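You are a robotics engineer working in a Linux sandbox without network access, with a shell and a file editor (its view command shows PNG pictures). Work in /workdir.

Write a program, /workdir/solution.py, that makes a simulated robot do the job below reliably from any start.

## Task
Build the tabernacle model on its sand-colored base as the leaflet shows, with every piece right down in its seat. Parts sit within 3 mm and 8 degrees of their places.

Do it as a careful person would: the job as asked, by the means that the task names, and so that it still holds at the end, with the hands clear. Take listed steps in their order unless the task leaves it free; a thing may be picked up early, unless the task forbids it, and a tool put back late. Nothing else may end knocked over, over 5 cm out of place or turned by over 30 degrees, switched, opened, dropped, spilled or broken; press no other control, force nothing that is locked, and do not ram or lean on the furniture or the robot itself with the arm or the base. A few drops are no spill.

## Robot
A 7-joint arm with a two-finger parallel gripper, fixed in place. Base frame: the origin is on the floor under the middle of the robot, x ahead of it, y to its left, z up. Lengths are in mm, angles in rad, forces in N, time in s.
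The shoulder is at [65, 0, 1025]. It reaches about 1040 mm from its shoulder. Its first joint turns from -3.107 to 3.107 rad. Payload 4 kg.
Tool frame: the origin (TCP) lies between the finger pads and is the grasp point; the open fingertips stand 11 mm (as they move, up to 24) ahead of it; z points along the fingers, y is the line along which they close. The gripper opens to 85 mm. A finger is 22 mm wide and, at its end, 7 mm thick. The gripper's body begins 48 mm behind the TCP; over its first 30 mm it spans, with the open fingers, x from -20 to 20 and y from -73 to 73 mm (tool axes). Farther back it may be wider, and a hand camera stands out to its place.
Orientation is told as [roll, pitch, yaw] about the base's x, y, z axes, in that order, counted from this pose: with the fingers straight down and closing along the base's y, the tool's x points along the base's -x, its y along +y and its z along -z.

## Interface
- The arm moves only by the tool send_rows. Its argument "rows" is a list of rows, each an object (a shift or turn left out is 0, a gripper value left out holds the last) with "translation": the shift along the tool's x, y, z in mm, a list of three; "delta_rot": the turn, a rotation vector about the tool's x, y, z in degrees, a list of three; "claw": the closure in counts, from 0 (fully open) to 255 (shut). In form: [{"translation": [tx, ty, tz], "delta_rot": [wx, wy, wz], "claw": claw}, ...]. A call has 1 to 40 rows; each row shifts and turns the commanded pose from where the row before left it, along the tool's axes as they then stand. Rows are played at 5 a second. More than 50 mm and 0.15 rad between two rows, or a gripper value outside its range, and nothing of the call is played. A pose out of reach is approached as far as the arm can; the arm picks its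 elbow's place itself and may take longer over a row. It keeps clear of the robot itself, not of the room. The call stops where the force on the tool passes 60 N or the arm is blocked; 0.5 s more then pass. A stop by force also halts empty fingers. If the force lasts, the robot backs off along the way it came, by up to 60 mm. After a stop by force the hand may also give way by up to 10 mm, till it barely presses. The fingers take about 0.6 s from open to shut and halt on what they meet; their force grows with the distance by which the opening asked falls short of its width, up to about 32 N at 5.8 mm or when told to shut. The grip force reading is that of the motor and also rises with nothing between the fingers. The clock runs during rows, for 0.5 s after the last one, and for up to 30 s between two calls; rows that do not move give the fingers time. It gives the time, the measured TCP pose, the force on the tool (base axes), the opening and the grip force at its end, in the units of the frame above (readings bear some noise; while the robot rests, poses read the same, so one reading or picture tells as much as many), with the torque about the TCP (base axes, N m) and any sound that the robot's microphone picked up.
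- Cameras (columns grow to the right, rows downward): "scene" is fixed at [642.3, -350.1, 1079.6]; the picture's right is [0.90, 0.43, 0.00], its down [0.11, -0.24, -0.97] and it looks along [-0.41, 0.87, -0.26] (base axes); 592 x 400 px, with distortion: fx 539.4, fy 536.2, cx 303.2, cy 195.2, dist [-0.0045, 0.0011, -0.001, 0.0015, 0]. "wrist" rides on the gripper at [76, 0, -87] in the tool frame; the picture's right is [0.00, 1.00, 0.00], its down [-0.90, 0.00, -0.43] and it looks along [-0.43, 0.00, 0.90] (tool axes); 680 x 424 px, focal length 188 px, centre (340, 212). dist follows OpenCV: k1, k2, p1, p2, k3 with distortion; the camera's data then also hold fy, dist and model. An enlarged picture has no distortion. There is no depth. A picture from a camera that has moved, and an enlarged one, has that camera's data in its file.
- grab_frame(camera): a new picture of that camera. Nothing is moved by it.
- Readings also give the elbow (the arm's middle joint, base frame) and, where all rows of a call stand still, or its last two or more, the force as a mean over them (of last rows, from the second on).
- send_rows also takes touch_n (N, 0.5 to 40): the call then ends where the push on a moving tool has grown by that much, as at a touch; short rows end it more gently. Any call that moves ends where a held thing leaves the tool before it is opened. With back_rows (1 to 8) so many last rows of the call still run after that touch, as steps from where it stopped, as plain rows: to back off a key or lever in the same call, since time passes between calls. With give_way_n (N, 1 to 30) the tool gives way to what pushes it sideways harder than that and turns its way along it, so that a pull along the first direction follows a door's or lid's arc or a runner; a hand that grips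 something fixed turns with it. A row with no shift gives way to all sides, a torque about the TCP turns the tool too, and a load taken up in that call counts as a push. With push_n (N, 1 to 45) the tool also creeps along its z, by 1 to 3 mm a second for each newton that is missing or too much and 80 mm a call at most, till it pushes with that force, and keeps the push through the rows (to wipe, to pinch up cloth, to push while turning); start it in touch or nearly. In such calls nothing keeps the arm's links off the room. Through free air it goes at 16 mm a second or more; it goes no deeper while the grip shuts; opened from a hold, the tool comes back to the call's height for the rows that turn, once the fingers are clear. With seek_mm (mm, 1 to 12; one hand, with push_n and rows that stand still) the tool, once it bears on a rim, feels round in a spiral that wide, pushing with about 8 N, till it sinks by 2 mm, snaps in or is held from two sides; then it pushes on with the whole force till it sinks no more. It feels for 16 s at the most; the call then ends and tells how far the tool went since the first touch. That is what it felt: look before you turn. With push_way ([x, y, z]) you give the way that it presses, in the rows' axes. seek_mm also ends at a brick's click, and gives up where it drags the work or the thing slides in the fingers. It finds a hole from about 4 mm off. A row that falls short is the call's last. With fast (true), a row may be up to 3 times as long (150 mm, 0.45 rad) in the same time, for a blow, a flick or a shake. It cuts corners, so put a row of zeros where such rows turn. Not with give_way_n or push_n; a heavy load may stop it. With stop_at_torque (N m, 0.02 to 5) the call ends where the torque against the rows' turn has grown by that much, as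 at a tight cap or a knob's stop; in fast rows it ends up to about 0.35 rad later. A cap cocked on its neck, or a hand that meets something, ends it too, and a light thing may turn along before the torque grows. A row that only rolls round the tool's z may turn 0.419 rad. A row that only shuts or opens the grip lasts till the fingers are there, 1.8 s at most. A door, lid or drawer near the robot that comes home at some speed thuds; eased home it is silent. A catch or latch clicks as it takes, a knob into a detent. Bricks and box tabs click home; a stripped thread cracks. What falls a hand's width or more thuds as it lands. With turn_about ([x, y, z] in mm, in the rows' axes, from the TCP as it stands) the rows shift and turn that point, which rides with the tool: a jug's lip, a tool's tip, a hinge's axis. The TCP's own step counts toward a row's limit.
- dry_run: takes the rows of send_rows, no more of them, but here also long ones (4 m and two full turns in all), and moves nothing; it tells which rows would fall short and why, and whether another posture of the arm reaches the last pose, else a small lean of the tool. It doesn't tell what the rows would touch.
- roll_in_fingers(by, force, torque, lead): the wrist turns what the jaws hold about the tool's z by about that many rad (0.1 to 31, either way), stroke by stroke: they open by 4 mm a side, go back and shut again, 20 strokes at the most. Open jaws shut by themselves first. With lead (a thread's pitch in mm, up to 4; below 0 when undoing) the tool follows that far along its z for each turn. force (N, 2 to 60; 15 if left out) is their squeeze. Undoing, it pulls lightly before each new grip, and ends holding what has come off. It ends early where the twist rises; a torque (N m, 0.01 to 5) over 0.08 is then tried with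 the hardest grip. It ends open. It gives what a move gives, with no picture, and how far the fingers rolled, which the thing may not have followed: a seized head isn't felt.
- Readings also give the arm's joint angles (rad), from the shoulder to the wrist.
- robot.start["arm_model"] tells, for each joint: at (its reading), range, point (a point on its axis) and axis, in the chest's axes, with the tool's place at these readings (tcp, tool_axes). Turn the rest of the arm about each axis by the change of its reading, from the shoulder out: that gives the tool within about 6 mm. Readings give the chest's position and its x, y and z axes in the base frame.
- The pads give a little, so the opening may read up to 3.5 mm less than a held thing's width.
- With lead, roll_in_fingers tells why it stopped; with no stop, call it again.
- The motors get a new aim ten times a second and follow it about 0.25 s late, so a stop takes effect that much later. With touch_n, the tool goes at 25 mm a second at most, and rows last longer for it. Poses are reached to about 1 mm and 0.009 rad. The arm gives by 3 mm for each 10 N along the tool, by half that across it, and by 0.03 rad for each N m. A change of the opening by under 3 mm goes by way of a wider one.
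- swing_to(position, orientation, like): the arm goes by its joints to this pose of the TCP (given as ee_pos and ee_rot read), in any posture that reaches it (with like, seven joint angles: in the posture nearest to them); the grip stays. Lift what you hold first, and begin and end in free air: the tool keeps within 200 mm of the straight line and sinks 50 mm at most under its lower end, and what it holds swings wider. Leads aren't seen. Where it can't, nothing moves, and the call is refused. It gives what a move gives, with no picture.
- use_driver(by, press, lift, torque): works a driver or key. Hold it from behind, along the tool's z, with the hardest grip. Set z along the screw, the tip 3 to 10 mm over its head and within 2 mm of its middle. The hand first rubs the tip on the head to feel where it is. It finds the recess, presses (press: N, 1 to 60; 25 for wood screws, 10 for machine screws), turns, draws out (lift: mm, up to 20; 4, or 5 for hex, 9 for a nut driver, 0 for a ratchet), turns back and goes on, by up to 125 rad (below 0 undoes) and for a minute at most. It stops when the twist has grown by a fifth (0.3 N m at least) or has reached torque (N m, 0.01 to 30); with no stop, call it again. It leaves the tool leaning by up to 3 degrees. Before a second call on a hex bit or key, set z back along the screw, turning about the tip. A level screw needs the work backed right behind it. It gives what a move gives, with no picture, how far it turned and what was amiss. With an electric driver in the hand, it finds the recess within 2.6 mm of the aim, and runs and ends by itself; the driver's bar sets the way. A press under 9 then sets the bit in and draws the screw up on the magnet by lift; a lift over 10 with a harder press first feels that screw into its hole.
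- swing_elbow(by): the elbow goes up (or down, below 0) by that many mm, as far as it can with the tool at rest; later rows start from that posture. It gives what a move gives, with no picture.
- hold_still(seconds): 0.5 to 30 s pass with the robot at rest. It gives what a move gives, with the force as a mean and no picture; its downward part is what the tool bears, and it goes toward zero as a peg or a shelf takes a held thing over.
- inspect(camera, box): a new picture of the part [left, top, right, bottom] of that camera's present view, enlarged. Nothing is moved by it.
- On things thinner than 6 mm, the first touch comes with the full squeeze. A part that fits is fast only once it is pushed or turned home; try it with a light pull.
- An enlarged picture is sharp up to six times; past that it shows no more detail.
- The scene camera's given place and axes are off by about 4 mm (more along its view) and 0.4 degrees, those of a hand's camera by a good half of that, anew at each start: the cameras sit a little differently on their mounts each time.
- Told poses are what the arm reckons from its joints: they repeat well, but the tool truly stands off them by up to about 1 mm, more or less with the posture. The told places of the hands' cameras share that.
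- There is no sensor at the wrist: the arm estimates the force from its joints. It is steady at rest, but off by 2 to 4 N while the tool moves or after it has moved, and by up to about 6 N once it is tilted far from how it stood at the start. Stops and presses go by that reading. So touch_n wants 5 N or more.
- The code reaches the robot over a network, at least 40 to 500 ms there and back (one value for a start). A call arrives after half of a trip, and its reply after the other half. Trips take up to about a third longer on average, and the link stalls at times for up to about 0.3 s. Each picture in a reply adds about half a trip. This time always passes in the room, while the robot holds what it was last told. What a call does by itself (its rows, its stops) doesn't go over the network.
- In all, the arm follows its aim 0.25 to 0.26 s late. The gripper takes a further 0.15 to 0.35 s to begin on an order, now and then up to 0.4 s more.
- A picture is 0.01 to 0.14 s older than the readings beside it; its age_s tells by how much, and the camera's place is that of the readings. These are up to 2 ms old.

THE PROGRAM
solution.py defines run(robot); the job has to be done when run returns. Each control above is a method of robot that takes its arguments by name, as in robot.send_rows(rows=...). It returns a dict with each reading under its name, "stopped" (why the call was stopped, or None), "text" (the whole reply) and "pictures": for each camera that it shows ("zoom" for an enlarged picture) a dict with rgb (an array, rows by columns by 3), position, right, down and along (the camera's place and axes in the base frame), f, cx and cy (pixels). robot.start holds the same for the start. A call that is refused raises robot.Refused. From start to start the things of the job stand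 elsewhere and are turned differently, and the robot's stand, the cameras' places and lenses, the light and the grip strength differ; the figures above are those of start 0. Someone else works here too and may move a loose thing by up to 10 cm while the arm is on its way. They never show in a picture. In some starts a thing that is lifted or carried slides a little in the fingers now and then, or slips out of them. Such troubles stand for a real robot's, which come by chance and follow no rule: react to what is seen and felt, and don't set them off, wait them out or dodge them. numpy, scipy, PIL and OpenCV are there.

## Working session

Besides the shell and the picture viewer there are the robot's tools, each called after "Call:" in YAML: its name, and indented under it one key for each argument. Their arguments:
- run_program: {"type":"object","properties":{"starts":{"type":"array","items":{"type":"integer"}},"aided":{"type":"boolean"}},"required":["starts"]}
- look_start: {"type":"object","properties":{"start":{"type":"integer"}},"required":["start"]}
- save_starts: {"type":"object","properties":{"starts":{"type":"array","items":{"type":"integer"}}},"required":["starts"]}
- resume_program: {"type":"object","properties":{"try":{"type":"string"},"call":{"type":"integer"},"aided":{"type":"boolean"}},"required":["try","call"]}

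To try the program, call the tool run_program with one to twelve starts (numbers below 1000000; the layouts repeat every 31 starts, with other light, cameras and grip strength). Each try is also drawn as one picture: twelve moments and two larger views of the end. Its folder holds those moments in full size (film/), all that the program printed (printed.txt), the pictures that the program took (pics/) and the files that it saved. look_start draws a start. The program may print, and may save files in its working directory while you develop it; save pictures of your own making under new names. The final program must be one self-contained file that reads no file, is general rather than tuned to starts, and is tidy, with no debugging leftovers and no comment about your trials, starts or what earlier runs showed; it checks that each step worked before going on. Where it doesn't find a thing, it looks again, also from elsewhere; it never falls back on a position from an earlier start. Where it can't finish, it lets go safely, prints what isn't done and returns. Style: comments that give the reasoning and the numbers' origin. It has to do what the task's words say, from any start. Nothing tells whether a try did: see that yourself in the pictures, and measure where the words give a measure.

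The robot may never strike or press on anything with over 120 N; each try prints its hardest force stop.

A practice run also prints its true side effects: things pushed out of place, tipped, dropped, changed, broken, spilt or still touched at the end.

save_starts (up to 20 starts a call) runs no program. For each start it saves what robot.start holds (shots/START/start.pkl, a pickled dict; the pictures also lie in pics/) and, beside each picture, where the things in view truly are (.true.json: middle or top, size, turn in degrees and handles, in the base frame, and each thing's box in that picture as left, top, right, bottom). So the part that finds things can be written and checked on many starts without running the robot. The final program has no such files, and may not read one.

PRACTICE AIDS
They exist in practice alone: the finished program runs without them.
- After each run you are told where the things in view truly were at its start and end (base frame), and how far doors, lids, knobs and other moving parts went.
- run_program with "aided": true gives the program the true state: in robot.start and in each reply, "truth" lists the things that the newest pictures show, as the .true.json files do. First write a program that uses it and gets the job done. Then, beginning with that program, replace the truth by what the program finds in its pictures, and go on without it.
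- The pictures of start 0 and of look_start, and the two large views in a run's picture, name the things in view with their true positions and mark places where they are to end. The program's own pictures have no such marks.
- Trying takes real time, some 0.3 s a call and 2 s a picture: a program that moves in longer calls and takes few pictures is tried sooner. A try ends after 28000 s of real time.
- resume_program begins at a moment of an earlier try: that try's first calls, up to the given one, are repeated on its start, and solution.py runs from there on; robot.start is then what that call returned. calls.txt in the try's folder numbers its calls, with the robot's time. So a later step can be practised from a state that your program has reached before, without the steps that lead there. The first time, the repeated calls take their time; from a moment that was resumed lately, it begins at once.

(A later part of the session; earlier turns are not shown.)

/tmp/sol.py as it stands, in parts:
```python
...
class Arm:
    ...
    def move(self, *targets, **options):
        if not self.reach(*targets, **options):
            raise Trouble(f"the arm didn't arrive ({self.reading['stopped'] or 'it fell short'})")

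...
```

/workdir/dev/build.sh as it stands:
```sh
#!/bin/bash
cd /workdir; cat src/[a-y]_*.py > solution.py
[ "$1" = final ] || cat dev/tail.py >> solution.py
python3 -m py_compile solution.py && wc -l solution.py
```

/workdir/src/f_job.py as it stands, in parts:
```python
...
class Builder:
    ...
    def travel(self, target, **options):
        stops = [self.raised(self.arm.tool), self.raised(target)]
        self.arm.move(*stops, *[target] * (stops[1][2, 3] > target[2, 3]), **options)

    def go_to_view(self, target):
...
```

```bash
cd /workdir && cat src/c_vision.py
```

```text
# --------------------------------------------------------------------------------------------------------- seeing

# Colours are told by a = ln(red / green) and b = ln(green / blue), which shade leaves alone. Each rule gives how far
# a pixel lies inside that colour's region, once the colour cast is taken out so that the table top reads TABLE_HUE.
TABLE_HUE = np.array([-0.125, 0.04])
COLOURS = {
    'table': lambda a, b: 0.085 - np.hypot(a - TABLE_HUE[0], 0.8 * (b - TABLE_HUE[1])),
    'sand': lambda a, b: 0.11 - np.hypot(a - 0.16, 0.9 * (b - 0.28)),
    'gold': lambda a, b: np.minimum(b - a - 0.26, b - 0.42) / 2,
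    'copper': lambda a, b: np.minimum(np.minimum(a - 0.26, 0.8 * a + b - 0.64), 1.5 * a + 0.22 - b) / 1.5,
    'purple': lambda a, b: np.minimum(a - 0.05, -b - 0.28) / 1.5,
    'blue': lambda a, b: np.minimum(-a - 0.08, -b - 0.36) / 1.5,
    'water': lambda a, b: np.minimum(-a - 0.27, 0.15 - abs(b + 0.25)),
}


@dataclass
class Lens:
    """What is learnt about the hand camera: how it really sits on its mount, and its colour cast."""
    mount: np.ndarray = field(default_factory=pose)
    cast: np.ndarray = field(default_factory=lambda: np.zeros(2))


@dataclass
class View:
    """A picture, the pose of its camera (x right, y down, z ahead), and the things that may hide what is sought."""
    rgb: np.ndarray
    f: float
    centre: np.ndarray
    told: np.ndarray
    lens: Lens
    width: float = None     # the gripper's opening, if it is the hand camera's

    @classmethod
    def of(cls, picture, lens, width=None):
        axes = Rotation.from_matrix(np.column_stack([picture[k] for k in ('right', 'down', 'along')])).as_matrix()
        rgb = cv2.GaussianBlur(np.asarray(picture['rgb'], np.float32), (0, 0), 0.7)
        return cls(rgb, picture['f'], np.array([picture['cx'], picture['cy']]) - 0.5,
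                   pose(picture['position'], axes), lens, width)

    @property
    def camera(self):
        return self.told @ self.lens.mount

    @property
    def tool(self):
        return self.told @ inverse(CAMERA_ON_TOOL)

    @property
    def hand(self):
        return [] if self.width is None else [(fingers(round(self.width)), self.tool)]

    def pixels(self, points):
        local = apply(inverse(self.camera), points)
        return self.centre + self.f * local[..., :2] / np.maximum(local[..., 2:], 1)

    def scale(self, point):
        """Pixels to the mm at this point."""
        return self.f / max(apply(inverse(self.camera), point)[2], 1)

    def at_height(self, pixels, z):
        rays = (np.asarray(pixels) - self.centre) / self.f @ self.camera[:3, :2].T + self.camera[:3, 2]
        return self.camera[:3, 3] + rays * (z - self.camera[2, 3]) / np.minimum(rays[..., 2:], -1e-3)

    def shows(self, pixels, margin=0):
        return np.all((pixels >= margin) & (pixels <= np.array(self.rgb.shape[1::-1]) - 1 - margin), axis=-1)

    def patch(self, point, radius, scale):
        """The part of the picture round a point, at no more than `scale` pixels to the mm."""
        k = min(1.0, scale / self.scale(point))
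        rgb = cv2.resize(self.rgb, None, fx=k, fy=k, interpolation=cv2.INTER_AREA)
        corners = (self.pixels(point + np.array(list(both(radius, radius, radius))) * 0.8) + 0.5) * k - 0.5
        size = np.array(rgb.shape[1::-1])
        low = np.clip(corners.min(axis=0), 0, size - 4).astype(int)
        high = np.clip(corners.max(axis=0), low + 4, size).astype(int)
        return View(rgb[low[1]:high[1], low[0]:high[0]], self.f * k, (self.centre + 0.5) * k - 0.5 - low,
                    self.told, self.lens, self.width)

    def hues(self):
        log = np.log(cv2.GaussianBlur(self.rgb, (0, 0), 0.6) + 5)
        return log[..., 0] - log[..., 1], log[..., 1] - log[..., 2]

    def colour(self, name):
        """For each pixel, from 0 to 1, whether it has this colour."""
        inside = COLOURS[name](*[hue - np.float32(cast) for hue, cast in zip(self.hues, self.lens.cast)])
        return np.clip(0.5 + inside / 0.06, 0, 1) * (self.rgb.max(axis=2) > 22)

    def tones(self):
        """Brightness and two hues, weighted so that a step of like size is equally telling in each."""
        r, g, b = cv2.split(np.log(self.rgb + 25))
        return cv2.merge([(r + g + b) / 3, 1.5 * (r - g), g - b])

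    def draw(self, things, plain=False):
        """The mask of these (shape, pose) pairs; with plain, of the parts that show their main colour."""
        mask = np.zeros(self.rgb.shape[:2], np.uint8)
        to_camera = inverse(self.camera)
        for shape, T in things:
            C = to_camera @ T
            upside_seen = inverse(C)[2, 3] > shape.high[2]
            for solid in sorted(shape.solids, key=lambda s: s.plain != upside_seen):
                local = apply(C, solid.corners)
                if local[:, 2].max() > 5:
                    uv = self.centre + self.f * local[:, :2] / np.maximum(local[:, 2:], 5)
                    hull = cv2.convexHull(np.clip(uv * 8, -1e5, 1e5).astype(np.int32))
                    cv2.fillConvexPoly(mask, hull, int(solid.plain or not plain), cv2.LINE_8, 3)
        return mask

    def edges(self, shape, T, others=()):
        """Points and directions of the shape's edges that this picture should show."""
        eye = self.camera[:3, 3]
        index = shape.edges_seen_from(apply(inverse(T), eye))
        points = apply(T, shape.points[index])
        keep = self.shows(self.pixels(points), 3)
        for other, place in [*self.hand, *others]:
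            back = inverse(place)
            keep[keep] = ~other.hides(apply(back, points[keep]), apply(back, eye))
        return shape.points[index[keep]], shape.tangents[index[keep]]


def sample(image, pixels):
    pixels = np.asarray(pixels, np.float32)
    return cv2.remap(image, pixels[..., 0], pixels[..., 1], cv2.INTER_LINEAR, borderMode=cv2.BORDER_REPLICATE)


def grown(mask, pixels):
    return cv2.dilate(mask, cv2.getStructuringElement(cv2.MORPH_ELLIPSE, (2 * pixels + 1,) * 2))


def across(view, points, tangents):
    """The pixels of edge points, and the direction in the picture that is to the edge's left, seen from above."""
    uv = view.pixels(points)
    along = unit(view.pixels(points + 0.2 * tangents) - uv)
    return uv, along[..., ::-1] * (1, -1)


def edge_strength(view, colour, pixels, normals):
    """From 0 to 1, how clearly the picture has an edge of a thing of this colour across these normals."""
    step = sample(view.tones, pixels + normals) - sample(view.tones, pixels - normals)
    if colour == 'sand':        # always warmer on the left; brightness says nothing, as the rims may glare
        size = np.maximum(step[..., 1] + step[..., 2], 0)
        return size / (size + 0.12)
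    size = norm(step, axis=-1)
    return size / (size + 0.15) * (0.15 + 0.85 * sample(grown(view.colour(colour), 3), pixels))


@dataclass
class Fit:
    pose: np.ndarray
    support: float = 0.0    # the share of the expected edge points that the picture bears out
    count: int = 0          # how many were expected


def refine(view, shape, T, slack, others=(), frame=None, reaches=(2, 1.3, 0.9, 0.7), expected=None):
    """Moves a shape until its edges lie on the picture's.

    slack is how far it may be off the expected pose (one sigma): three shifts in mm and three turns in degrees, along
    the axes of `frame` (by default those of the room, through the shape's origin). Edges are sought within each of
    the reaches (mm) in turn.
    """
    expected = T if expected is None else expected
    frame = pose(expected[:3, 3]) if frame is None else frame
    stiffness = np.diag(1 / np.maximum(np.r_[slack[:3], rad(slack[3:])], 1e-5) ** 2)
    scale = view.scale(apply(T, shape.middle))
    fit = Fit(T)
    for turn, reach in enumerate(reaches):
        if turn % 2 == 0:
            own_points, own_tangents = view.edges(shape, fit.pose, others)
        if len(own_points) < 12:
            return Fit(T)
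        points = apply(fit.pose, own_points)
        uv, normals = across(view, points, own_tangents @ fit.pose[:3, :3].T)
        sweep = max(reach * scale, 2)
        steps = np.arange(-np.ceil(sweep) - 1, np.ceil(sweep) + 1.1, 0.5)
        strength = edge_strength(view, shape.colour, uv[:, None] + steps[:, None] * normals[:, None], normals[:, None])
        before, here, after = strength[:, :-2], strength[:, 1:-1], strength[:, 2:]
        peaks = here * ((here >= before) & (here > after))
        best = np.arange(len(uv)), (peaks * np.exp(-0.5 * (steps[1:-1] / sweep) ** 2)).argmax(axis=1)
        curve = np.minimum(before[best] - 2 * here[best] + after[best], -1e-6)
        offset = steps[1:-1][best[1]] + np.clip(0.25 * (before[best] - after[best]) / curve, -0.3, 0.3)
        found, trust = uv + offset[:, None] * normals, np.clip((peaks[best] - 0.2) / 0.3, 0, 1)
        for _ in range(4):
            points = apply(fit.pose, own_points)
            local = apply(inverse(view.camera), points)
            miss = ((found - view.pixels(points)) * normals).sum(axis=1) * local[:, 2] / view.f
            pull = np.c_[normals, -(normals * local[:, :2]).sum(axis=1) / local[:, 2]] @ view.camera[:3, :3].T
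            pull = pull @ frame[:3, :3]
            rates = np.c_[pull, np.cross(apply(inverse(frame), points), pull)]
            # Neighbouring points err together, so each counts as if good to 0.5 mm only.
            weight = trust / (1 + (miss / (0.35 * sweep / scale)) ** 2) / 0.5 ** 2
            moved = inverse(frame) @ fit.pose @ inverse(expected) @ frame
            so_far = np.r_[moved[:3, 3], cv2.Rodrigues(moved[:3, :3])[0].ravel()]
            step = np.linalg.solve(rates.T * weight @ rates + stiffness, rates.T * weight @ miss - stiffness @ so_far)
            fit.pose = frame @ pose(step[:3], step[3:]) @ inverse(frame) @ fit.pose
        fit.support = float(np.mean(trust * np.exp(-0.5 * (miss / max(0.4, 0.8 / scale)) ** 2)))
        fit.count = len(uv)
    return fit


def slide_search(view, shape, seeds, reach, others=(), detail=1.3):
    """Slides each seed pose level, by up to `reach`, to where its outline best covers the shape's colour.

    The score is an intersection over union within 4 mm of the outline; parts of another colour (bread, water, the
    altars' tops) count where the picture shows neither the main colour nor the table. Gives (score, pose), best first.
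    """
    middle = apply(seeds[0], shape.middle)
    patch = view.patch(middle, 1.15 * shape.radius + 1.3 * reach + 8, detail)
    scale = patch.scale(middle)
    pad = round(reach * scale)
    seen = 1 - grown(patch.draw([*patch.hand, *others]), 1)
    main = patch.colour(shape.colour)
    seen, main, other = (np.pad(np.float32(seen * m), pad) for m in (1, main, (1 - main) * (1 - patch.colour('table'))))
    results = []
    for T in seeds:
        whole, plain = patch.draw([(shape, T)]), patch.draw([(shape, T)], plain=True)
        if whole.sum() < 12:
            continue
        near = grown(whole, max(2, round(4 * scale)))
        u, v, w, h = cv2.boundingRect(near)
        right, trim, stray, area = (
            cv2.matchTemplate(a[v:v + h + 2 * pad, u:u + w + 2 * pad], np.float32(b[v:v + h, u:u + w]), cv2.TM_CCORR)
            for a, b in ((main, plain), (other, whole - plain), (main, near - whole), (seen, whole)))
        _, score, _, at = cv2.minMaxLoc((right + trim) / np.maximum(area + stray, 0.5 * whole.sum()))
        middle = apply(T, shape.middle)
        by = patch.at_height(patch.pixels(middle) + np.array(at) - pad, middle[2]) - middle if pad else np.zeros(3)
        results.append((score, shifted(T, by)))
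    return sorted(results, key=lambda r: -r[0])


def overlap(view, shape, T, others=()):
    return max((score for score, _ in slide_search(view, shape, [T], 0, others, detail=3)), default=0.0)


def edge_search(view, shape, poses, others=()):
    """Scores poses that lie near the first by the edges under them, coarsely. Gives the scores."""
    middle = apply(poses[0], shape.middle)
    patch = view.patch(middle, shape.radius + 40, 1.5)
    points, tangents = patch.edges(shape, poses[0], others)
    if len(points) < 12:
        return np.zeros(len(poses))
    pick = np.linspace(0, len(points) - 1, min(len(points), 240)).astype(int)
    poses = np.array(poses)
    turned = poses[:, :3, :3].transpose(0, 2, 1)
    uv, normals = across(patch, points[pick] @ turned + poses[:, None, :3, 3], tangents[pick] @ turned)
    return (edge_strength(patch, shape.colour, uv, normals) * patch.shows(uv)).mean(axis=1)


def nudges(T, frame, *axes):
    """T moved by every combination of (axis, values): axes 0 to 2 shift in mm, 3 to 5 turn in degrees. T comes first."""
    poses = [T]
    for values in itertools.product(*[values for _, values in axes]):
        move = np.zeros(6)
        move[[axis for axis, _ in axes]] = values
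        poses.append(frame @ pose(move[:3], rad(move[3:])) @ inverse(frame) @ T)
    return poses


def spot_base(view, table_z):
    """Seeks the base anywhere in a wide picture, in a map of the table's plane. Gives (score, pose) pairs."""
    cell, half = 3.0, 380
    origin = np.r_[view.at_height(view.centre, table_z)[:2].clip(-600, 600) - half * cell, table_z + BASE_HEIGHT]
    ground = origin + cell * np.dstack([*np.meshgrid(*[np.arange(2 * half)] * 2), np.zeros((2 * half,) * 2)])
    uv = view.pixels(ground)
    seen = view.shows(uv) * sample(1 - grown(view.draw(view.hand), 3).astype(np.float32), uv)
    sand, table = (np.float32(sample(np.float32(view.colour(c)), uv) * seen) for c in ('sand', 'table'))
    if sand.sum() < 300:
        return []
    results = []
    for yaw in rad(np.arange(0, 180, 4)):
        local = cell * np.dstack(np.meshgrid(*[np.arange(-66, 67)] * 2)) @ pose(turn=Z * yaw)[:2, :2]
        out = (abs(local) - (165, 62.5)).max(axis=2)
        inside, around = (np.float32(m / m.sum()) for m in (out < 0, (out > 3) & (out < 20)))
        score = cv2.matchTemplate(sand - table, inside, cv2.TM_CCORR) + \
            cv2.matchTemplate(table - sand, around, cv2.TM_CCORR)
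        _, top, _, at = cv2.minMaxLoc(score)
        results.append((top, pose(origin + cell * np.array([at[0] + 66, at[1] + 66, 0]), Z * yaw)))
    return sorted(results, key=lambda r: -r[0])


def fit_base(view, T, reach, others=(), slack=(5, 5, 3, 1, 1, 3), either_way=False):
    """Fits the base's rims and outline, from a pose that may be `reach` mm off."""
    fits = []
    for start in [T, T @ pose(turn=Z * np.pi)] if either_way else [T]:
        if reach > 3:
            shifts = np.arange(-reach, reach + 1, 1.5)
            poses = nudges(start, start, (0, shifts), (1, shifts), (5, np.arange(-2, 3) * reach / 12))
            start = poses[edge_search(view, BASE, poses, others).argmax()]
        fits.append(refine(view, BASE, start, slack, others, reaches=(3, 2.2, 1.5, 1, 0.7, 0.6)))
    return max(fits, key=lambda fit: fit.support)


def calibrate(sightings, lens):
    """Finds how the camera sits on its mount from views of the base, which has to come out at one level place in all.

    sightings are (view, pose of the base as fitted in it). Gives the base's pose and the worst disagreement in mm.
    """
    marks = np.array(list(both(120, 50, 0)))[::2]
    seen = [(view.told, apply(inverse(view.camera) @ T, marks)) for view, T in sightings]
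    first = sightings[0][1]

    def unpack(x):
        return pose(x[:3], x[3:6]), pose(first[:3, 3] + x[6:9], Z * (heading(first) + x[9]))

    def misses(x):
        mount, base = unpack(x)
        return np.array([apply(told @ mount, local) - apply(base, marks) for told, local in seen])

    # The arm's poses are good to about 0.5 mm; the mount is stated as good to about 2.5 mm and 0.25 degrees.
    x = least_squares(lambda x: np.r_[misses(x).ravel() / (0.5 * np.sqrt(len(marks))), x[:3] / 2.5, x[3:6] / rad(0.25)],
                      np.zeros(10), x_scale=[1, 1, 1, .005, .005, .005, 1, 1, 1, .005]).x
    lens.mount, base = unpack(x)
    return base, norm(misses(x).mean(axis=1), axis=1).max()


def learn_cast(view, lens):
    """Takes the colour cast from the table top, the only large blue-green thing."""
    a, b = view.hues
    table = (a < -0.03) & (a > -0.25) & (abs(b - TABLE_HUE[1]) < 0.12) & (view.rgb[..., 1] > 60)
    if table.sum() > 3000:
        lens.cast = np.array([np.median(a[table]), np.median(b[table])]) - TABLE_HUE


def colour_spots(view, colour, height, others=()):
    """Places, taken to be at this height, where a colour gathers that the known things don't account for."""
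    scale = view.f / (view.camera[2, 3] - height)
    have = view.colour(colour) * (1 - grown(view.draw([*view.hand, *others]), max(1, round(3 * scale))))
    dense = cv2.GaussianBlur(np.float32(have), (0, 0), 7 * scale)
    peaks = np.argwhere((dense == grown(dense, round(14 * scale))) & (dense > 0.08))[:, ::-1]
    return [view.at_height(uv, height) for uv in peaks]


STANDING_SLACK = (2, 2, 0.3, 0.3, 0.3, 6)


def match(view, shape, seeds, reach, others=(), slack=STANDING_SLACK):
    """The best fit of a shape near the seed poses, with a rating from 0 to 1 of its outline and its edges together."""
    best = 0.0, seeds[0]
    for score, T in slide_search(view, shape, seeds, reach, others)[:3]:
        if score > 0.45:
            fit = refine(view, shape, T, slack, others, reaches=(3, 2, 1.3, 0.9, 0.7, 0.7))
            best = max(best, (np.sqrt(fit.support) * overlap(view, shape, fit.pose, others), fit.pose),
                       key=lambda r: r[0])
    return best


def upright_poses(kind, place):
    return [pose(place, Z * rad(yaw)) for yaw in (np.arange(0, 360 / kind.turns, 10) if kind.turns else [0])]


def fit_held(view, shape, grip, others=()):
    """Where a piece sits in the fingers, starting from `grip`, its pose in the tool's frame. Gives a Fit in that frame.

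    The pads leave it three ways to move: along their x and z, and round the closing line.
    """
    pads = view.tool @ pose(Z * (fingertips(view.width) - 8))
    expected = view.tool @ grip
    down = -pads[2, :3]
    poses = nudges(expected, pads, (0, np.arange(-4.5, 5, 1.5)), (4, np.arange(-15, 16, 2.5)))
    poses = [shifted(T, pads[:3, :3] @ (down * (1, 0, 1)) * drop) for drop in [0, *np.arange(-6, 20, 1.5)] for T in poses]
    scores = edge_search(view, shape, poses, others)
    middles = np.array([apply(T, shape.corners[[0, -1]]).ravel() for T in poses])
    starts = [0]
    for i in np.argsort(-scores)[:60]:
        if len(starts) < 5 and norm(middles[starts] - middles[i], axis=1).min() > 3:
            starts.append(i)
    rated = []
    for i in starts:
        fit = refine(view, shape, poses[i], (2, 1, 5, 0.7, 4, 0.7), others, pads, (1.5, 1.2, 0.9, 0.7, 0.6, 0.6), expected)
        moved = norm(apply(fit.pose, shape.corners) - apply(expected, shape.corners), axis=1).mean()
        rated.append((fit.support * np.sqrt(overlap(view, shape, fit.pose, others)) - 0.002 * moved, fit))
    fit = max(rated, key=lambda r: r[0])[1]
    return Fit(inverse(view.tool) @ fit.pose, fit.support, fit.count)


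def map_clutter(view, known, centre, table_z):
    """Points on whatever else stands on the table. Its height isn't seen; the broader, the taller it is taken to be."""
    cell = 8.0
    ground = (*centre[:2], table_z) + cell * np.dstack([*np.meshgrid(*[np.arange(-70, 71)] * 2), np.zeros((141, 141))])
    uv = view.pixels(ground)
    bare = (sample(np.float32(view.colour('table')), uv) > 0.3) & view.shows(uv)
    explained = sample(np.float32(grown(view.draw([*view.hand, *known]), 5)), uv) > 0
    top = np.zeros(bare.shape, np.uint8)
    solid = cv2.morphologyEx(np.uint8(bare), cv2.MORPH_OPEN, np.ones((4, 4), np.uint8))
    if solid.any():
        cv2.fillConvexPoly(top, cv2.convexHull(cv2.findNonZero(solid)), 1)
    taken = cv2.morphologyEx(top * (view.shows(uv) & ~bare & ~explained), cv2.MORPH_OPEN, np.ones((2, 2), np.uint8))
    height = 45 + 1.5 * cell * cv2.distanceTransform(taken, cv2.DIST_L2, 3)
    return np.concatenate([(ground + share * height[..., None] * Z)[taken > 0] for share in (0.4, 0.7, 1)])
```

```bash
cd /workdir && cat src/d_arm.py src/e_plan.py
```

```text
# -------------------------------------------------------------------------------------------------------- the arm

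# From the arm's model: the shoulder's place, the two links, and the way from the wrist's centre to the TCP.
SHOULDER = np.array([60.0, 0, 1025])
UPPER_ARM, FOREARM, WRIST_BACK = 420.8, 314.3, 309.5
REACH = 727             # of the wrist's centre; 8 mm short of a straight elbow
DOWN = pose(turn=np.diag([-1.0, 1, -1]))
TOUCH = 7               # N; the force reading is off by up to 4 N in motion


class Trouble(Exception):
    """A step didn't work; looking again may put it right."""


def pointing(yaw, tilt=0.0):
    """The tool pointing down. A tilt above zero turns it about the closing line so that the camera rises."""
    return pose(turn=Z * yaw) @ pose(turn=Y * tilt) @ DOWN


def azimuth(point):
    return np.arctan2(point[1] - SHOULDER[1], point[0] - SHOULDER[0])


def within_reach(T, pivot):
    """The tool pose, leant about a point of the tool just as far as it takes for the arm to reach it."""
    point = apply(T, pivot)
    to_wrist, to_shoulder = apply(T, -WRIST_BACK * Z) - point, SHOULDER - point
    a, b = norm(to_wrist), norm(to_shoulder)
    excess = np.arccos(np.clip(to_wrist @ to_shoulder / (a * b), -1, 1)) - \
        np.arccos(np.clip((a * a + b * b - REACH ** 2) / (2 * a * b), -1, 1))
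    return turned_about(point, unit(np.cross(to_wrist, to_shoulder)) * excess) @ T if excess > 0 else T


def wrist_joints(T):
    """The wrist's bend and the last joint's angle at this tool pose, with the elbow up."""
    wrist = apply(T, -WRIST_BACK * Z) - SHOULDER
    side = unit(np.cross(Z, wrist))
    corner = np.arccos(np.clip((FOREARM ** 2 + wrist @ wrist - UPPER_ARM ** 2) / (2 * FOREARM * norm(wrist)), -1, 1))
    forearm = apply(pose(turn=side * corner), unit(wrist))
    hinge = np.cross(forearm, T[:3, 2])
    hinge = hinge if hinge @ side >= 0 else -hinge
    return np.arccos(np.clip(forearm @ T[:3, 2], -1, 1)), np.arctan2(hinge @ T[:3, 0], -hinge @ T[:3, 1])


def split(T):
    """A tool pose's lean from the vertical, as a rotation vector, and the yaw that is left."""
    axis = np.cross(-Z, T[:3, 2])
    lean = unit(axis) * np.arctan2(norm(axis), -T[2, 2])
    return lean, heading(pose(turn=-lean) @ T @ DOWN)


def path(A, B, pivot, step):
    """Tool poses from A to B. The pivot goes round the shoulder, and the last joint never through its stop."""
    a, b = apply(A, pivot) - SHOULDER, apply(B, pivot) - SHOULDER
    (lean_a, yaw_a), (lean_b, yaw_b) = split(A), split(B)
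    start, swing = np.arctan2(a[1], a[0]), wrapped(np.arctan2(b[1], b[0]) - np.arctan2(a[1], a[0]))
    joint_turn = wrist_joints(B)[1] - wrist_joints(A)[1]
    turn = swing + joint_turn + wrapped(yaw_b - yaw_a - swing - joint_turn)
    if norm(b - a) < 100 and abs(wrapped(turn)) < 0.3:
        turn = wrapped(turn)
    lever = norm(pivot) * norm(lean_b - lean_a)
    count = int(np.ceil(max((norm(b - a) + lever) / step, np.hypot(turn, norm(lean_b - lean_a)) / 0.125, 1e-6)))
    poses = []
    for s in np.arange(1, count + 1) / count:
        radius, angle = (1 - s) * norm(a[:2]) + s * norm(b[:2]), start + s * swing
        point = SHOULDER + (radius * np.cos(angle), radius * np.sin(angle), (1 - s) * a[2] + s * b[2])
        T = pose(point, (1 - s) * lean_a + s * lean_b) @ pointing(yaw_a + s * turn) @ pose(-pivot)
        poses.append(within_reach(T, pivot))
    return poses


def rows_between(A, B):
    """Rows from one pose to the next: one, or more where it would pass a row's limits of 50 mm and 0.15 rad."""
    turn, shift = turn_between(A, B), apply(inverse(A), B[:3, 3])
    count = int(max(norm(shift) / 49, norm(turn) / 0.145)) + 1
    return [{'translation': (shift @ pose(turn=turn * i / count)[:3, :3] / count).tolist(),
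             'delta_rot': np.degrees(turn / count).tolist()} for i in range(count)]


def claw(width):
    return int(round(np.clip(255 * (1 - width / 85), 0, 255)))


class Arm:
    def __init__(self, robot):
        self.robot, self.lens = robot, Lens()
        self.reading = robot.start
        self.pivot = 20 * Z     # the point of the tool that moves straight: the fingertips, or the held piece's foot

    @property
    def tool(self):
        return pose(self.reading['ee_pos'], Rotation.from_euler('xyz', self.reading['ee_rot']).as_matrix()) @ DOWN

    @property
    def width(self):
        return self.reading['gripper_width']

    def send(self, rows, **options):
        """Plays the rows; tells whether they ran to their end."""
        for first in range(0, len(rows), 40):
            self.reading = self.robot.send_rows(rows=rows[first:first + 40], **options)
            if self.reading['stopped']:
                return False
        return True

    def reach(self, *targets, step=40, opening=None, settle=3, **options):
        """Goes through the poses, from where the tool is measured to be; tells whether it came to the last."""
        rows, last = [], self.tool
        for target in targets:
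            for T in path(last, target, self.pivot, step):
                rows += rows_between(last, T)
                last = T
            rows.append({})     # a pause, so that the corner isn't cut
        rows += [{} for _ in range(settle - 1)]
        if opening is not None:
            rows[0]['claw'] = claw(opening)
        return self.send(rows, **options) and norm(self.tool[:3, 3] - last[:3, 3]) < 8

    def move(self, *targets, **options):
        if not self.reach(*targets, **options):
            raise Trouble(f"the arm didn't arrive ({self.reading['stopped'] or 'it fell short'})")

    def set_opening(self, width):
        self.send([{'claw': claw(width)}, {}, {}])

    def look(self, points=None, zoom=1.0):
        """A picture of the hand camera, enlarged up to `zoom` times as long as it still shows all the points."""
        size = np.array(self.robot.start['pictures']['wrist']['rgb'].shape[1::-1])
        middle = size / 2
        if points is not None:
            wide = self.robot.start['pictures']['wrist']
            local = apply(inverse(self.tool @ CAMERA_ON_TOOL @ self.lens.mount), np.reshape(points, (-1, 3)))
            uv = np.clip((wide['cx'], wide['cy']) + wide['f'] * local[:, :2] / np.maximum(local[:, 2:], 1), 0, size)
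            zoom = max(1, min(zoom, *(size / (np.ptp(uv, axis=0) + 14))))
            middle = np.clip((uv.min(axis=0) + uv.max(axis=0)) / 2, size / zoom / 2, size - size / zoom / 2)
        box = np.round([*(middle - size / zoom / 2), *(middle + size / zoom / 2)]).astype(int)
        reply = self.robot.inspect(camera='wrist', box=box.tolist())
        self.reading = {**self.reading, **reply}
        return View.of(reply['pictures']['zoom'], self.lens, self.width)


def viewpoint(point, distance, around=180, tilt=0):
    """The tool pose that shows a point in the clear middle of the picture, 6 degrees off the tool's axis.

    With around = 180 degrees the camera is on the side away from the robot, and the last joint in mid range.
    """
    turn = pointing(azimuth(point) - rad(around), rad(tilt))
    sight = np.array([-np.sin(rad(6)), 0, np.cos(rad(6))])
    return pose(point) @ turn @ pose(-CAMERA_ON_TOOL[:3, 3] - distance * sight)


# ----------------------------------------------------------------------------------------------- choosing a grip

FOOT_POINT = 5 * Z      # of a piece: halfway down its seat, where it pivots if it is leant
LEAN_LIMIT = 4.0        # degrees; 0.6 mm of play a side over a seat's 10 mm depth allows 6.8
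PLAY_TO_TAKE, PLAY_TO_LEAVE = 6.0, 3.5      # between each pad and the piece, before the grip and after it


@dataclass
class Surroundings:
    things: list            # (shape, pose) of all that is known
    table_z: float
    clutter: np.ndarray     # points on what else stands about; their heights are guessed

    def room(self, movers):
        lowest = min(apply(T, shape.corners)[:, 2].min() for shape, T in movers)
        return min(gap(movers, self.things), lowest - self.table_z)

    def crowding(self, movers):
        """A mild cost for coming near the clutter."""
        return sum(ROOM_ENOUGH - shape.distance(apply(inverse(T), self.clutter)) for shape, T in movers) / 10


def hand_at(T, opening):
    return [(fingers(round(opening)), T), (WRIST, T)]


@dataclass
class Grip:
    width: float
    piece: np.ndarray       # the piece's pose in the tool's frame
    cost: float

    @property
    def pivot(self):
        return apply(self.piece, FOOT_POINT)

    def tool_for(self, T):
        return T @ inverse(self.piece)


def grips_of(kind):
    """All the ways to hold a piece. Straight from above is best; a tilt gains reach, or room beside a neighbour."""
    for rank, (width, turn, height) in enumerate(kind.grips):
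        for slide, tilt in itertools.product(kind.slides, (0, 10, -10, 20, -20, 30, -30, 38, 45)):
            # The pads turn about a point 8 mm behind their ends; their rounded corners stay above `height`.
            centre = height + 5 + 3 * np.cos(rad(tilt)) + 6 * abs(np.sin(rad(tilt)))
            tool = pose(turn=Z * rad(turn)) @ pose((slide, 0, centre)) @ pointing(0, rad(tilt)) @ \
                pose(Z * (8 - fingertips(width)))
            yield Grip(width, inverse(tool), 0.6 * rank + 0.06 * abs(slide) + (0.06 if tilt > 0 else -0.12) * tilt)


def likenesses(kind, T):
    """The poses in which the piece looks just as it does at T."""
    count = kind.turns or 16
    return [T @ pose(turn=Z * 2 * np.pi * i / count) for i in range(count)]


def opening_for(grip, T, play):
    """The opening that leaves this play at both pads, also where the hand has to lean and the piece stands upright."""
    tool = grip.tool_for(T)
    tips = Z * fingertips(grip.width)
    aside = apply(inverse(tool) @ within_reach(tool, grip.pivot), tips)[1]
    return grip.width + 2 * (play + abs(aside))


def stance_cost(kind, grip, T, play, around, bound):
    """What speaks against the hand standing at a piece that is at T; infinite if it can't, or if over the bound."""
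    upright = grip.tool_for(T)
    tool = within_reach(upright, grip.pivot)
    lean = np.degrees(norm(turn_between(upright, tool)))
    bend, last_joint = wrist_joints(tool)
    # The last joint stops at 3.05 and the wrist at 2.04; the elbow's swivel, which the arm picks, takes some of that.
    if lean > LEAN_LIMIT or abs(last_joint) > 2.65 or bend > 1.95:
        return np.inf
    cost = lean + 0.15 * abs(last_joint) + 8 * max(0.0, 0.5 - bend) * (1 + tool[2, 2] > 0.01)
    if cost >= bound:
        return np.inf
    opening = opening_for(grip, T, play)
    room = ROOM_ENOUGH
    for rise in (0, 15, 35):
        room = min(room, around.room(hand_at(shifted(tool, rise * Z), opening)))
        if room < 1.5:
            return np.inf
    sights = apply(T, kind.shape.points[::12])
    eye = apply(tool, CAMERA_ON_TOOL[:3, 3])
    hidden = np.any([shape.hides(apply(inverse(P), sights + 15 * Z), apply(inverse(P), eye))
                     for shape, P in around.things], axis=0)
    return cost + 0.08 * max(0.0, 9 - room) ** 2 + 5 * hidden.mean() + around.crowding(hand_at(tool, opening))


def best_stance(kind, grip, T, play, around, bound=np.inf):
    """The least cost among the piece's likenesses at T, and that likeness."""
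    best = bound, None
    for like in likenesses(kind, T):
        cost = stance_cost(kind, grip, like, play, around, best[0])
        if cost < best[0]:
            best = cost, like
    return best


@dataclass
class Plan:
    grip: Grip
    start: np.ndarray       # the piece's pose where it is taken
    goal: np.ndarray
    cost: float


def plan_transfer(kind, start, goal, around):
    """The best grip that suits both ends, or None."""
    best = None
    for grip in sorted(grips_of(kind), key=lambda g: g.cost):
        bound = (best.cost if best else np.inf) - grip.cost
        if bound <= 0:
            break
        taking, at_start = best_stance(kind, grip, start, PLAY_TO_TAKE, around, bound)
        if at_start is not None:
            leaving, at_goal = best_stance(kind, grip, goal, PLAY_TO_LEAVE, around, bound - taking)
            if at_goal is not None:
                best = Plan(grip, at_start, at_goal, grip.cost + taking + leaving)
    return best
```

```bash
cd /workdir && python - <<'E'
import re
p='src/f_job.py'; s=open(p).read()
s=s.replace("""        self.arm.move(*stops, *[target] * (stops[1][2, 3] > target[2, 3]), **options)
""","""        if stops[1][2, 3] > target[2, 3] + 0.1:
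            stops.append(target)
        self.arm.move(*stops, **options)
""")
open(p,'w').write(s)
E
dev/build.sh; cat dev/load.py; ls dev
```

```text
1466 solution.py
import glob,pickle,time,sys,json
src=''.join(open(f).read() for f in sorted(glob.glob('/workdir/src/[a-y]_*.py')))
open('/tmp/sol.py','w').write(src); sys.path.insert(0,'/tmp')
import sol
from sol import *
np.set_printoptions(suppress=True,precision=2,linewidth=170)
def overlay(view,things,others=(),k=1,col=(255,0,0),im=None):
    if im is None: im=cv2.resize(view.rgb.clip(0,255).astype(np.uint8),None,fx=k,fy=k,interpolation=cv2.INTER_CUBIC)
    for sh,T in things:
        p,_=view.edges(sh,T,others)
        for u in view.pixels(apply(T,p)): 
            u=(u+.5)*k-.5; cv2.circle(im,(int(round(u[0])),int(round(u[1]))),0 if k<2 else 1,col,-1)
    return im
def mont(ims,nc=3,f='/tmp/m.png'):
    h=max(i.shape[0] for i in ims); w=max(i.shape[1] for i in ims)
    W=np.zeros((h*((len(ims)+nc-1)//nc),w*nc,3),np.uint8)
    for j,i in enumerate(ims): W[j//nc*h:j//nc*h+i.shape[0],j%nc*w:j%nc*w+i.shape[1]]=i
    cv2.imwrite(f,W[...,::-1])
def label(im,t):
    im=np.ascontiguousarray(im); cv2.putText(im,t,(3,14),0,.45,(0,0,0),3); cv2.putText(im,t,(3,14),0,.45,(255,255,255),1); return im
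def six(T): return np.r_[T[:3,3],np.degrees(cv2.Rodrigues(T[:3,:3].copy())[0].ravel())]
basefit.py
build.sh
cal.pkl
geo.py
lib0.py
load.py
mont.py
t_base.py
t_cal.py
t_hand.py
t_plan.py
t_rec.py
tail.py
```

Call:
run_program:
  starts: [5,1]

```text
start 5: the program ran to its end; ended at 203 s after 115 calls; force stops 0; side effects: tb lamp is still touched; picture: runs/010_start5/film.png
truly, at the start (base frame, mm): tabernacle base middle [445.0, 343.0, 749.0], turned -48.0 degrees; long wall middle [240.0, 548.0, 784.0], turned -43.0 degrees; long wall middle [269.0, 579.0, 784.0], turned -43.0 degrees; long wall middle [298.0, 609.0, 784.0], turned -43.0 degrees; long wall middle [326.0, 640.0, 784.0], turned -43.0 degrees; short wall middle [211.0, 518.0, 784.0], turned -43.0 degrees; pillar middle [569.0, 127.0, 786.0], turned -55.0 degrees; pillar middle [605.0, 152.0, 786.0], turned -55.0 degrees; veil middle [153.0, 456.0, 776.0], turned -43.0 degrees; pillar middle [641.0, 178.0, 786.0], turned -55.0 degrees; pillar middle [677.0, 203.0, 786.0], turned -55.0 degrees; door screen middle [182.0, 487.0, 776.0], turned -43.0 degrees; ark chest middle [190.0, 319.0, 755.0], turned 2.0 degrees; winged ark cover middle [324.0, 281.0, 755.0], turned 9.0 degrees; incense altar middle [307.0, 172.0, 760.0], turned 152.0 degrees; bronze altar middle [431.0, 145.0, 758.0], turned -156.0 degrees
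truly, at the end (base frame, mm): tabernacle base middle [445.0, 343.0, 749.0], turned -48.0 degrees; long wall middle [240.0, 548.0, 784.0], turned -43.0 degrees; long wall middle [326.0, 640.0, 784.0], turned -43.0 degrees; short wall middle [211.0, 518.0, 784.0], turned -43.0 degrees; pillar middle [569.0, 127.0, 786.0], turned -55.0 degrees; pillar middle [605.0, 152.0, 786.0], turned -55.0 degrees; veil middle [153.0, 456.0, 776.0], turned -43.0 degrees; pillar middle [641.0, 178.0, 786.0], turned -55.0 degrees; pillar middle [677.0, 203.0, 786.0], turned -55.0 degrees; door screen middle [182.0, 487.0, 776.0], turned -43.0 degrees; ark chest middle [367.0, 429.0, 763.0], turned -48.0 degrees; winged ark cover middle [367.0, 429.0, 787.0], turned -48.0 degrees; incense altar middle [307.0, 172.0, 760.0], turned 152.0 degrees; bronze altar middle [431.0, 145.0, 758.0], turned -156.0 degrees; bread table middle [340.0, 220.0, 758.0], turned -22.0 degrees; lampstand middle [426.0, 332.0, 791.0], turned -48.0 degrees
[115] lampstand: it won't go down into its seat
ption occurred:

Traceback (most recent call last):
  File "solution.py", line 1461, in run
    _run(_Rec(robot))
    ~~~~^^^^^^^^^^^^^
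  File "solution.py", line 1393, in run
    Builder(robot).build()
    ~~~~~~~~~~~~~~~~~~~~^^
  File "solution.py", line 1387, in build
    self.recover()
    ~~~~~~~~~~~~^^
  File "solution.py", line 1371, in recover
    raise SystemExit('held')
SystemExit: held

seated 2 calls 115 real 284 cpu 40

start 1: the program ran to its end; ended at 300 s after 152 calls; force stops 0; side effects: tb incense is still touched; picture: runs/010_start1/film.png
truly, at the start (base frame, mm): tabernacle base middle [443.0, 508.0, 749.0], turned -49.0 degrees; long wall middle [214.0, 654.0, 784.0], turned -46.0 degrees; long wall middle [244.0, 684.0, 784.0], turned -46.0 degrees; long wall middle [274.0, 713.0, 784.0], turned -46.0 degrees; long wall middle [304.0, 743.0, 784.0], turned -46.0 degrees; short wall middle [184.0, 625.0, 784.0], turned -46.0 degrees; pillar middle [594.0, 306.0, 786.0], turned -44.0 degrees; pillar middle [625.0, 338.0, 786.0], turned -44.0 degrees; veil middle [124.0, 566.0, 776.0], turned -46.0 degrees; pillar middle [655.0, 369.0, 786.0], turned -44.0 degrees; pillar middle [686.0, 401.0, 786.0], turned -44.0 degrees; door screen middle [154.0, 596.0, 776.0], turned -46.0 degrees; ark chest middle [257.0, 464.0, 755.0], turned -48.0 degrees; winged ark cover middle [433.0, 357.0, 755.0], turned -146.0 degrees; incense altar middle [451.0, 310.0, 760.0], turned -112.0 degrees; bronze altar middle [497.0, 198.0, 758.0], turned 21.0 degrees
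truly, at the end (base frame, mm): tabernacle base middle [443.0, 508.0, 749.0], turned -49.0 degrees; long wall middle [214.0, 654.0, 784.0], turned -46.0 degrees; long wall middle [244.0, 684.0, 784.0], turned -46.0 degrees; long wall middle [274.0, 713.0, 784.0], turned -46.0 degrees; long wall middle [304.0, 743.0, 784.0], turned -46.0 degrees; short wall middle [184.0, 625.0, 784.0], turned -46.0 degrees; pillar middle [594.0, 306.0, 786.0], turned -44.0 degrees; pillar middle [625.0, 338.0, 786.0], turned -44.0 degrees; veil middle [124.0, 566.0, 776.0], turned -46.0 degrees; pillar middle [655.0, 369.0, 786.0], turned -44.0 degrees; pillar middle [686.0, 401.0, 786.0], turned -44.0 degrees; door screen middle [154.0, 596.0, 776.0], turned -46.0 degrees; ark chest middle [366.0, 595.0, 763.0], turned -48.0 degrees; winged ark cover middle [366.0, 595.0, 787.0], turned 132.0 degrees; incense altar middle [407.0, 547.0, 783.0], turned -48.0 degrees; bronze altar middle [497.0, 198.0, 758.0], turned 21.0 degrees
[152] incense altar: it won't go down into its seat
ption occurred:

Traceback (most recent call last):
  File "solution.py", line 1461, in run
    _run(_Rec(robot))
    ~~~~^^^^^^^^^^^^^
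  File "solution.py", line 1393, in run
    Builder(robot).build()
    ~~~~~~~~~~~~~~~~~~~~^^
  File "solution.py", line 1387, in build
    self.recover()
    ~~~~~~~~~~~~^^
  File "solution.py", line 1371, in recover
    raise SystemExit('held')
SystemExit: held

seated 4 calls 152 real 404 cpu 53
```

```bash
cd /workdir && sed -n '/PLAN ark chest/,$p' runs/010_start5/log.txt | cut -c1-190 | grep -v "^  \|^$" | head -120
```

```text
[49] PLAN ark chest cost 0.1 w22 tilt 0 slide 0 lean 0.0/0.0 t0.1 rt92 [190.83 317.52 739.94]
[50]     send_rows 15 {} [191.0, 316.5, 839.2] F [0.2, 1.5, 0.3] w 34.6 q7 0.789 
[51]   match ark chest 0.88 [190.73 317.83 739.63  -0.3    0.35 -87.45] moved [-0.1   0.32] t0.6
[52]     send_rows 2 {} [191.5, 318.3, 830.8] F [-0.1, 0.8, 0.7] w 34.6 q7 0.827 
[53]     send_rows 13 {'touch_n': 9} [190.7, 318.9, 784.0] F [0.5, 1.4, 0.9] w 34.6 q7 0.908 
[54]     send_rows 4 {} [190.8, 317.7, 783.9] F [0.5, 1.7, 1.0] w 34.6 q7 0.918 
[55]     send_rows 3 {} [190.9, 317.7, 783.9] F [0.8, 1.6, 1.9] w 22.0 q7 0.918 
[56]     send_rows 4 {'touch_n': 20} [190.5, 317.4, 799.3] F [0.8, -0.4, 1.1] w 22.0 q7 0.887 
[57]     send_rows 15 {} [367.5, 427.8, 896.4] F [0.5, 0.0, -0.1] w 22.0 q7 0.188 
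[58]   held ark chest 0.82 228 dfoot [-1.05  0.74  1.71] drot [-0.09  0.58 -0.07] t1.0
[58]   base 0.81 596 [ 0.1   0.19 -0.56 -0.03  0.05 -0.01] t0.0
[59]     send_rows 2 {} [368.6, 428.3, 896.3] F [1.2, 0.7, 1.1] w 22.0 q7 0.18 
[60]     send_rows 21 {'touch_n': 9} [367.2, 427.7, 809.3] F [1.9, 0.5, -0.4] w 22.0 q7 0.255 
[61]   held ark chest 0.83 228 dfoot [0.31 0.01 0.01] drot [ 0.06  0.6  -0.11] t0.9
[61]   base 0.91 416 [ 0.09 -0.12 -0.71 -0.01 -0.02  0.  ] t0.0
[61]   misfit [ 0.49 15.76  0.57] [-0.41 -0.17 15.76]
[62]     send_rows 4 {} [368.2, 428.5, 807.6] F [1.6, 1.3, -0.9] w 22.0 q7 0.246 
[63]     send_rows 12 {'touch_n': 7} [367.6, 428.6, 800.4] F [1.3, 0.2, -0.3] w 22.0 q7 0.248 stopped in row 7: the force on the tool changed by as much as was asked; the commanded pose now 
[64]   held ark chest 0.84 227 dfoot [ 0.01 -0.03 -0.95] drot [-0.24 -2.18 -0.05] t1.0
[64]   base 0.90 370 [-0.17  0.24 -0.59 -0.03 -0.03  0.04] t0.0
[64]   misfit [0.22 7.65 2.12] [-0.15  0.21  7.65]
[65]     send_rows 5 {} [368.0, 428.6, 807.5] F [0.4, 1.0, -0.4] w 22.0 q7 0.241 
[66]   held ark chest 0.84 228 dfoot [ 0.78 -0.01 -0.93] drot [-0.08  1.59  0.15] t1.0
[66]   base 0.90 406 [ 0.35 -0.11 -0.63 -0.02 -0.03 -0.02] t0.0
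[66]   misfit [ 0.86 15.56  0.56] [ 0.8  -0.15 15.56]
[67]     send_rows 4 {} [366.8, 427.5, 805.1] F [0.5, 2.3, -0.5] w 22.0 q7 0.262 
[68]     send_rows 11 {'touch_n': 7} [366.8, 428.2, 791.8] F [0.3, -0.1, 3.5] w 22.0 q7 0.255 
[69]   held ark chest 0.76 229 dfoot [-1.85  0.11  1.88] drot [ 0.06 -2.34 -0.31] t1.1
[69]   base 0.87 363 [-0.17  0.17 -0.7   0.02 -0.1  -0.03] t0.0
[69]   misfit [ 1.5  -1.68  2.3 ] [-1.69  0.12 -1.68]
[70]     send_rows 3 {} [366.8, 428.2, 791.9] F [0.7, 0.8, -1.2] w 28.8 q7 0.253 
[71]     send_rows 10 {} [367.2, 428.2, 845.0] F [1.5, 1.3, 0.4] w 29.2 q7 0.204 
[72]   base 0.85 535 [ 0.12 -0.38 -0.67  0.02 -0.06  0.02] t0.0
[72]   misfit [ 0.18 -1.25  0.61] [ 0.08  0.15 -1.25]
[72] CHECK ark chest True
[72] PLAN ark cover cost 0.2 w8 tilt 0 slide 0 lean 0.0/0.0 t0.1 rt157 [324.82 280.12 739.99]
[73]     send_rows 15 {} [325.2, 279.6, 837.8] F [0.9, 0.1, 0.3] w 20.2 q7 1.239 
[74]   match ark cover 0.89 [324.78 280.58 739.8   -0.05  -0.1  -81.62] moved [-0.04  0.47] t0.4
[75]     send_rows 2 {} [324.9, 280.3, 828.8] F [0.3, 0.3, -0.9] w 20.2 q7 1.227 
[76]     send_rows 13 {'touch_n': 9} [324.7, 281.6, 782.9] F [-1.2, 0.3, 0.1] w 20.2 q7 1.316 
[77]     send_rows 4 {} [324.3, 281.4, 782.2] F [-1.2, 0.6, 0.1] w 20.2 q7 1.314 
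[78]     send_rows 3 {} [324.4, 281.4, 782.2] F [-1.0, 0.4, 0.1] w 7.9 q7 1.314 
[79]     send_rows 4 {'touch_n': 20} [324.8, 281.5, 798.0] F [0.6, 0.2, -0.1] w 7.9 q7 1.29 
[80]     send_rows 15 {} [366.7, 427.5, 894.2] F [-0.1, 2.5, 0.7] w 7.9 q7 0.187 
[81]   held ark cover 0.83 111 dfoot [-1.52  0.44  0.51] drot [ 0.63  1.32 -0.58] t0.9
[81]   base 0.77 470 [-0.18  0.32 -0.57  0.02 -0.04 -0.01] t0.0
[82]     send_rows 2 {} [368.8, 428.9, 894.6] F [0.6, -0.2, 1.7] w 7.9 q7 0.152 
[83]     send_rows 17 {'touch_n': 9} [368.6, 430.4, 826.7] F [-0.2, 1.0, -1.0] w 7.9 q7 0.204 
[84]   held ark cover 0.86 116 dfoot [-0.45 -0.12  0.73] drot [ 0.34 -2.62 -0.04] t0.8
[84]   base 0.86 409 [ 0.07 -0.16 -0.86  0.01 -0.03  0.02] t0.0
[84]   misfit [ 0.93 11.36  2.62] [ 0.38  0.74 11.36]
[85]     send_rows 4 {} [366.4, 428.5, 826.2] F [-0.3, 0.8, -0.4] w 7.9 q7 0.206 
[86]     send_rows 10 {'touch_n': 7} [366.3, 428.6, 814.0] F [-0.3, 0.9, 3.8] w 7.9 q7 0.209 
[87]   held ark cover 0.86 104 dfoot [ 0.37  0.11 -1.74] drot [ 0.07 -1.67  0.03] t0.9
[87]   base 0.87 361 [-0.1   0.02 -0.82  0.    0.01  0.02] t0.0
[87]   misfit [0.64 0.3  1.97] [-0.54  0.54  0.3 ]
[88]     send_rows 3 {} [366.4, 428.7, 813.2] F [0.0, 0.8, 1.4] w 16.6 q7 0.211 
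[89]     send_rows 10 {} [366.7, 428.5, 868.1] F [0.5, 0.6, 0.6] w 16.6 q7 0.175 
[90]   base 0.83 553 [ 0.19  0.26 -0.63  0.01 -0.01 -0.02] t0.1
[90]   misfit [ 0.35 -0.68  2.53] [ 0.21 -0.53 -0.68]
[90] CHECK ark cover True
[90] PLAN lampstand cost 0.4 w4.8 tilt 0 slide 0 lean 0.0/0.0 t0.0 rt205 [586.18 342.43 740.25]
[91]     send_rows 18 {} [586.6, 343.0, 852.7] F [0.5, -0.2, 0.8] w 16.6 q7 -0.695 
[92]   match lampstand 0.86 [586.34 342.52 740.19  -0.11  -0.1  149.1 ] moved [0.16 0.09] t0.6
[93]     send_rows 2 {} [586.0, 342.7, 844.2] F [0.2, -0.7, 0.8] w 16.6 q7 -0.693 
[94]     send_rows 13 {'touch_n': 9} [586.4, 342.4, 797.0] F [0.7, 1.4, 0.7] w 16.6 q7 -0.667 
[95]     send_rows 3 {} [586.5, 342.4, 797.1] F [0.8, 1.2, 0.7] w 4.7 q7 -0.667 
[96]     send_rows 4 {'touch_n': 20} [586.6, 342.6, 812.9] F [-0.5, 1.3, -1.0] w 4.7 q7 -0.677 
[97]     send_rows 12 {} [426.4, 330.9, 909.8] F [0.4, 1.9, -0.4] w 4.7 q7 -0.969 
[98]   held lampstand 0.87 168 dfoot [-1.57  0.48  1.1 ] drot [ 0.13 -0.17 -0.06] t1.3
[98]   base 0.90 412 [-0.2  -0.84  0.01  0.03 -0.08  0.01] t0.0
[99]     send_rows 2 {} [427.2, 329.8, 909.6] F [0.2, 2.4, -0.1] w 4.7 q7 -0.967 
[100]     send_rows 21 {'touch_n': 9} [427.2, 329.9, 821.7] F [-0.1, 0.9, 0.8] w 4.7 q7 -0.869 
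[101]   held lampstand 0.88 170 dfoot [ 0.59  0.14 -0.57] drot [-0.1   0.19 -0.11] t1.1
[101]   base 0.92 324 [-0.64  0.07 -0.41  0.01 -0.09  0.02] t0.0
[101]   misfit [ 1.52 16.08  0.3 ] [ 1.34  0.76 16.08]
[102]     send_rows 4 {} [426.9, 330.3, 818.4] F [0.3, 1.5, 1.1] w 4.7 q7 -0.874 
[103]     send_rows 11 {'touch_n': 7} [425.8, 330.0, 805.1] F [0.9, 1.3, 3.9] w 4.7 q7 -0.859 
[104]   held lampstand 0.74 177 dfoot [-5.06 -0.67  2.91] drot [ 0.85 -3.05  0.21] t1.0
[104]   base 0.94 307 [-0.22 -0.16 -0.52  0.01 -0.1   0.02] t0.0
[104]   misfit [ 4.8  -3.05  3.17] [-5.07  0.09 -3.05]
[105]     send_rows 8 {} [424.9, 330.3, 822.2] F [1.5, 0.6, 0.9] w 4.7 q7 -0.887 
[106]   held lampstand 0.90 181 dfoot [ 4.87  0.07 -2.6 ] drot [-0.08  3.13  0.08] t1.1
[106]   base 0.93 317 [ 0.24 -0.01 -0.47  0.01 -0.08 -0.02] t0.0
[106]   misfit [ 0.7  16.44  0.86] [-0.37 -0.51 16.44]
[107]     send_rows 4 {} [426.1, 330.3, 818.6] F [0.0, 0.9, 0.9] w 4.7 q7 -0.881 
[108]     send_rows 11 {'touch_n': 7} [426.8, 330.7, 805.4] F [1.0, 0.9, 5.4] w 4.7 q7 -0.874 
[109]   held lampstand 0.75 188 dfoot [-4.87 -0.2   2.79] drot [ 0.28 -3.01 -0.  ] t0.8
[109]   base 0.94 308 [-0.22  0.03 -0.5   0.01 -0.08  0.02] t0.0
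[109]   misfit [ 4.9  -3.2   3.16] [-5.14  0.62 -3.2 ]
[110]     send_rows 8 {} [426.8, 330.8, 821.2] F [0.9, 0.5, -0.1] w 4.7 q7 -0.883 
[111]   held lampstand 0.88 172 dfoot [ 4.98  0.53 -2.97] drot [-0.74  2.93 -0.07] t1.1
[111]   base 0.93 316 [ 0.1  -0.05 -0.63 -0.02 -0.1  -0.03] t0.0
[111]   misfit [ 0.12 15.63  0.66] [-0.03  0.06 15.63]
[112]     send_rows 4 {} [425.9, 330.6, 819.0] F [0.5, 0.0, 0.4] w 4.7 q7 -0.881 
[113]     send_rows 11 {'touch_n': 7} [425.9, 330.4, 805.3] F [-1.0, 0.6, 3.6] w 4.7 q7 -0.86 
[114]   held lampstand 0.77 177 dfoot [-4.34 -0.34  2.58] drot [ 0.41 -2.57 -0.08] t1.0
[114]   base 0.95 309 [-0.   -0.03 -0.45  0.03 -0.08  0.04] t0.0
[114]   misfit [ 4.74 -2.82  2.8 ] [-4.98  0.25 -2.82]
[115]     send_rows 8 {} [425.8, 330.1, 821.7] F [-0.6, -0.8, 0.9] w 4.7 q7 -0.878 
[115] PRINT lampstand: it won't go down into its seat
[115] Traceback (most recent call last):
<run_path>.Trouble: it won't go down into its seat
During handling of the above exception, another exception occurred:
Traceback (most recent call last):
SystemExit: held
```

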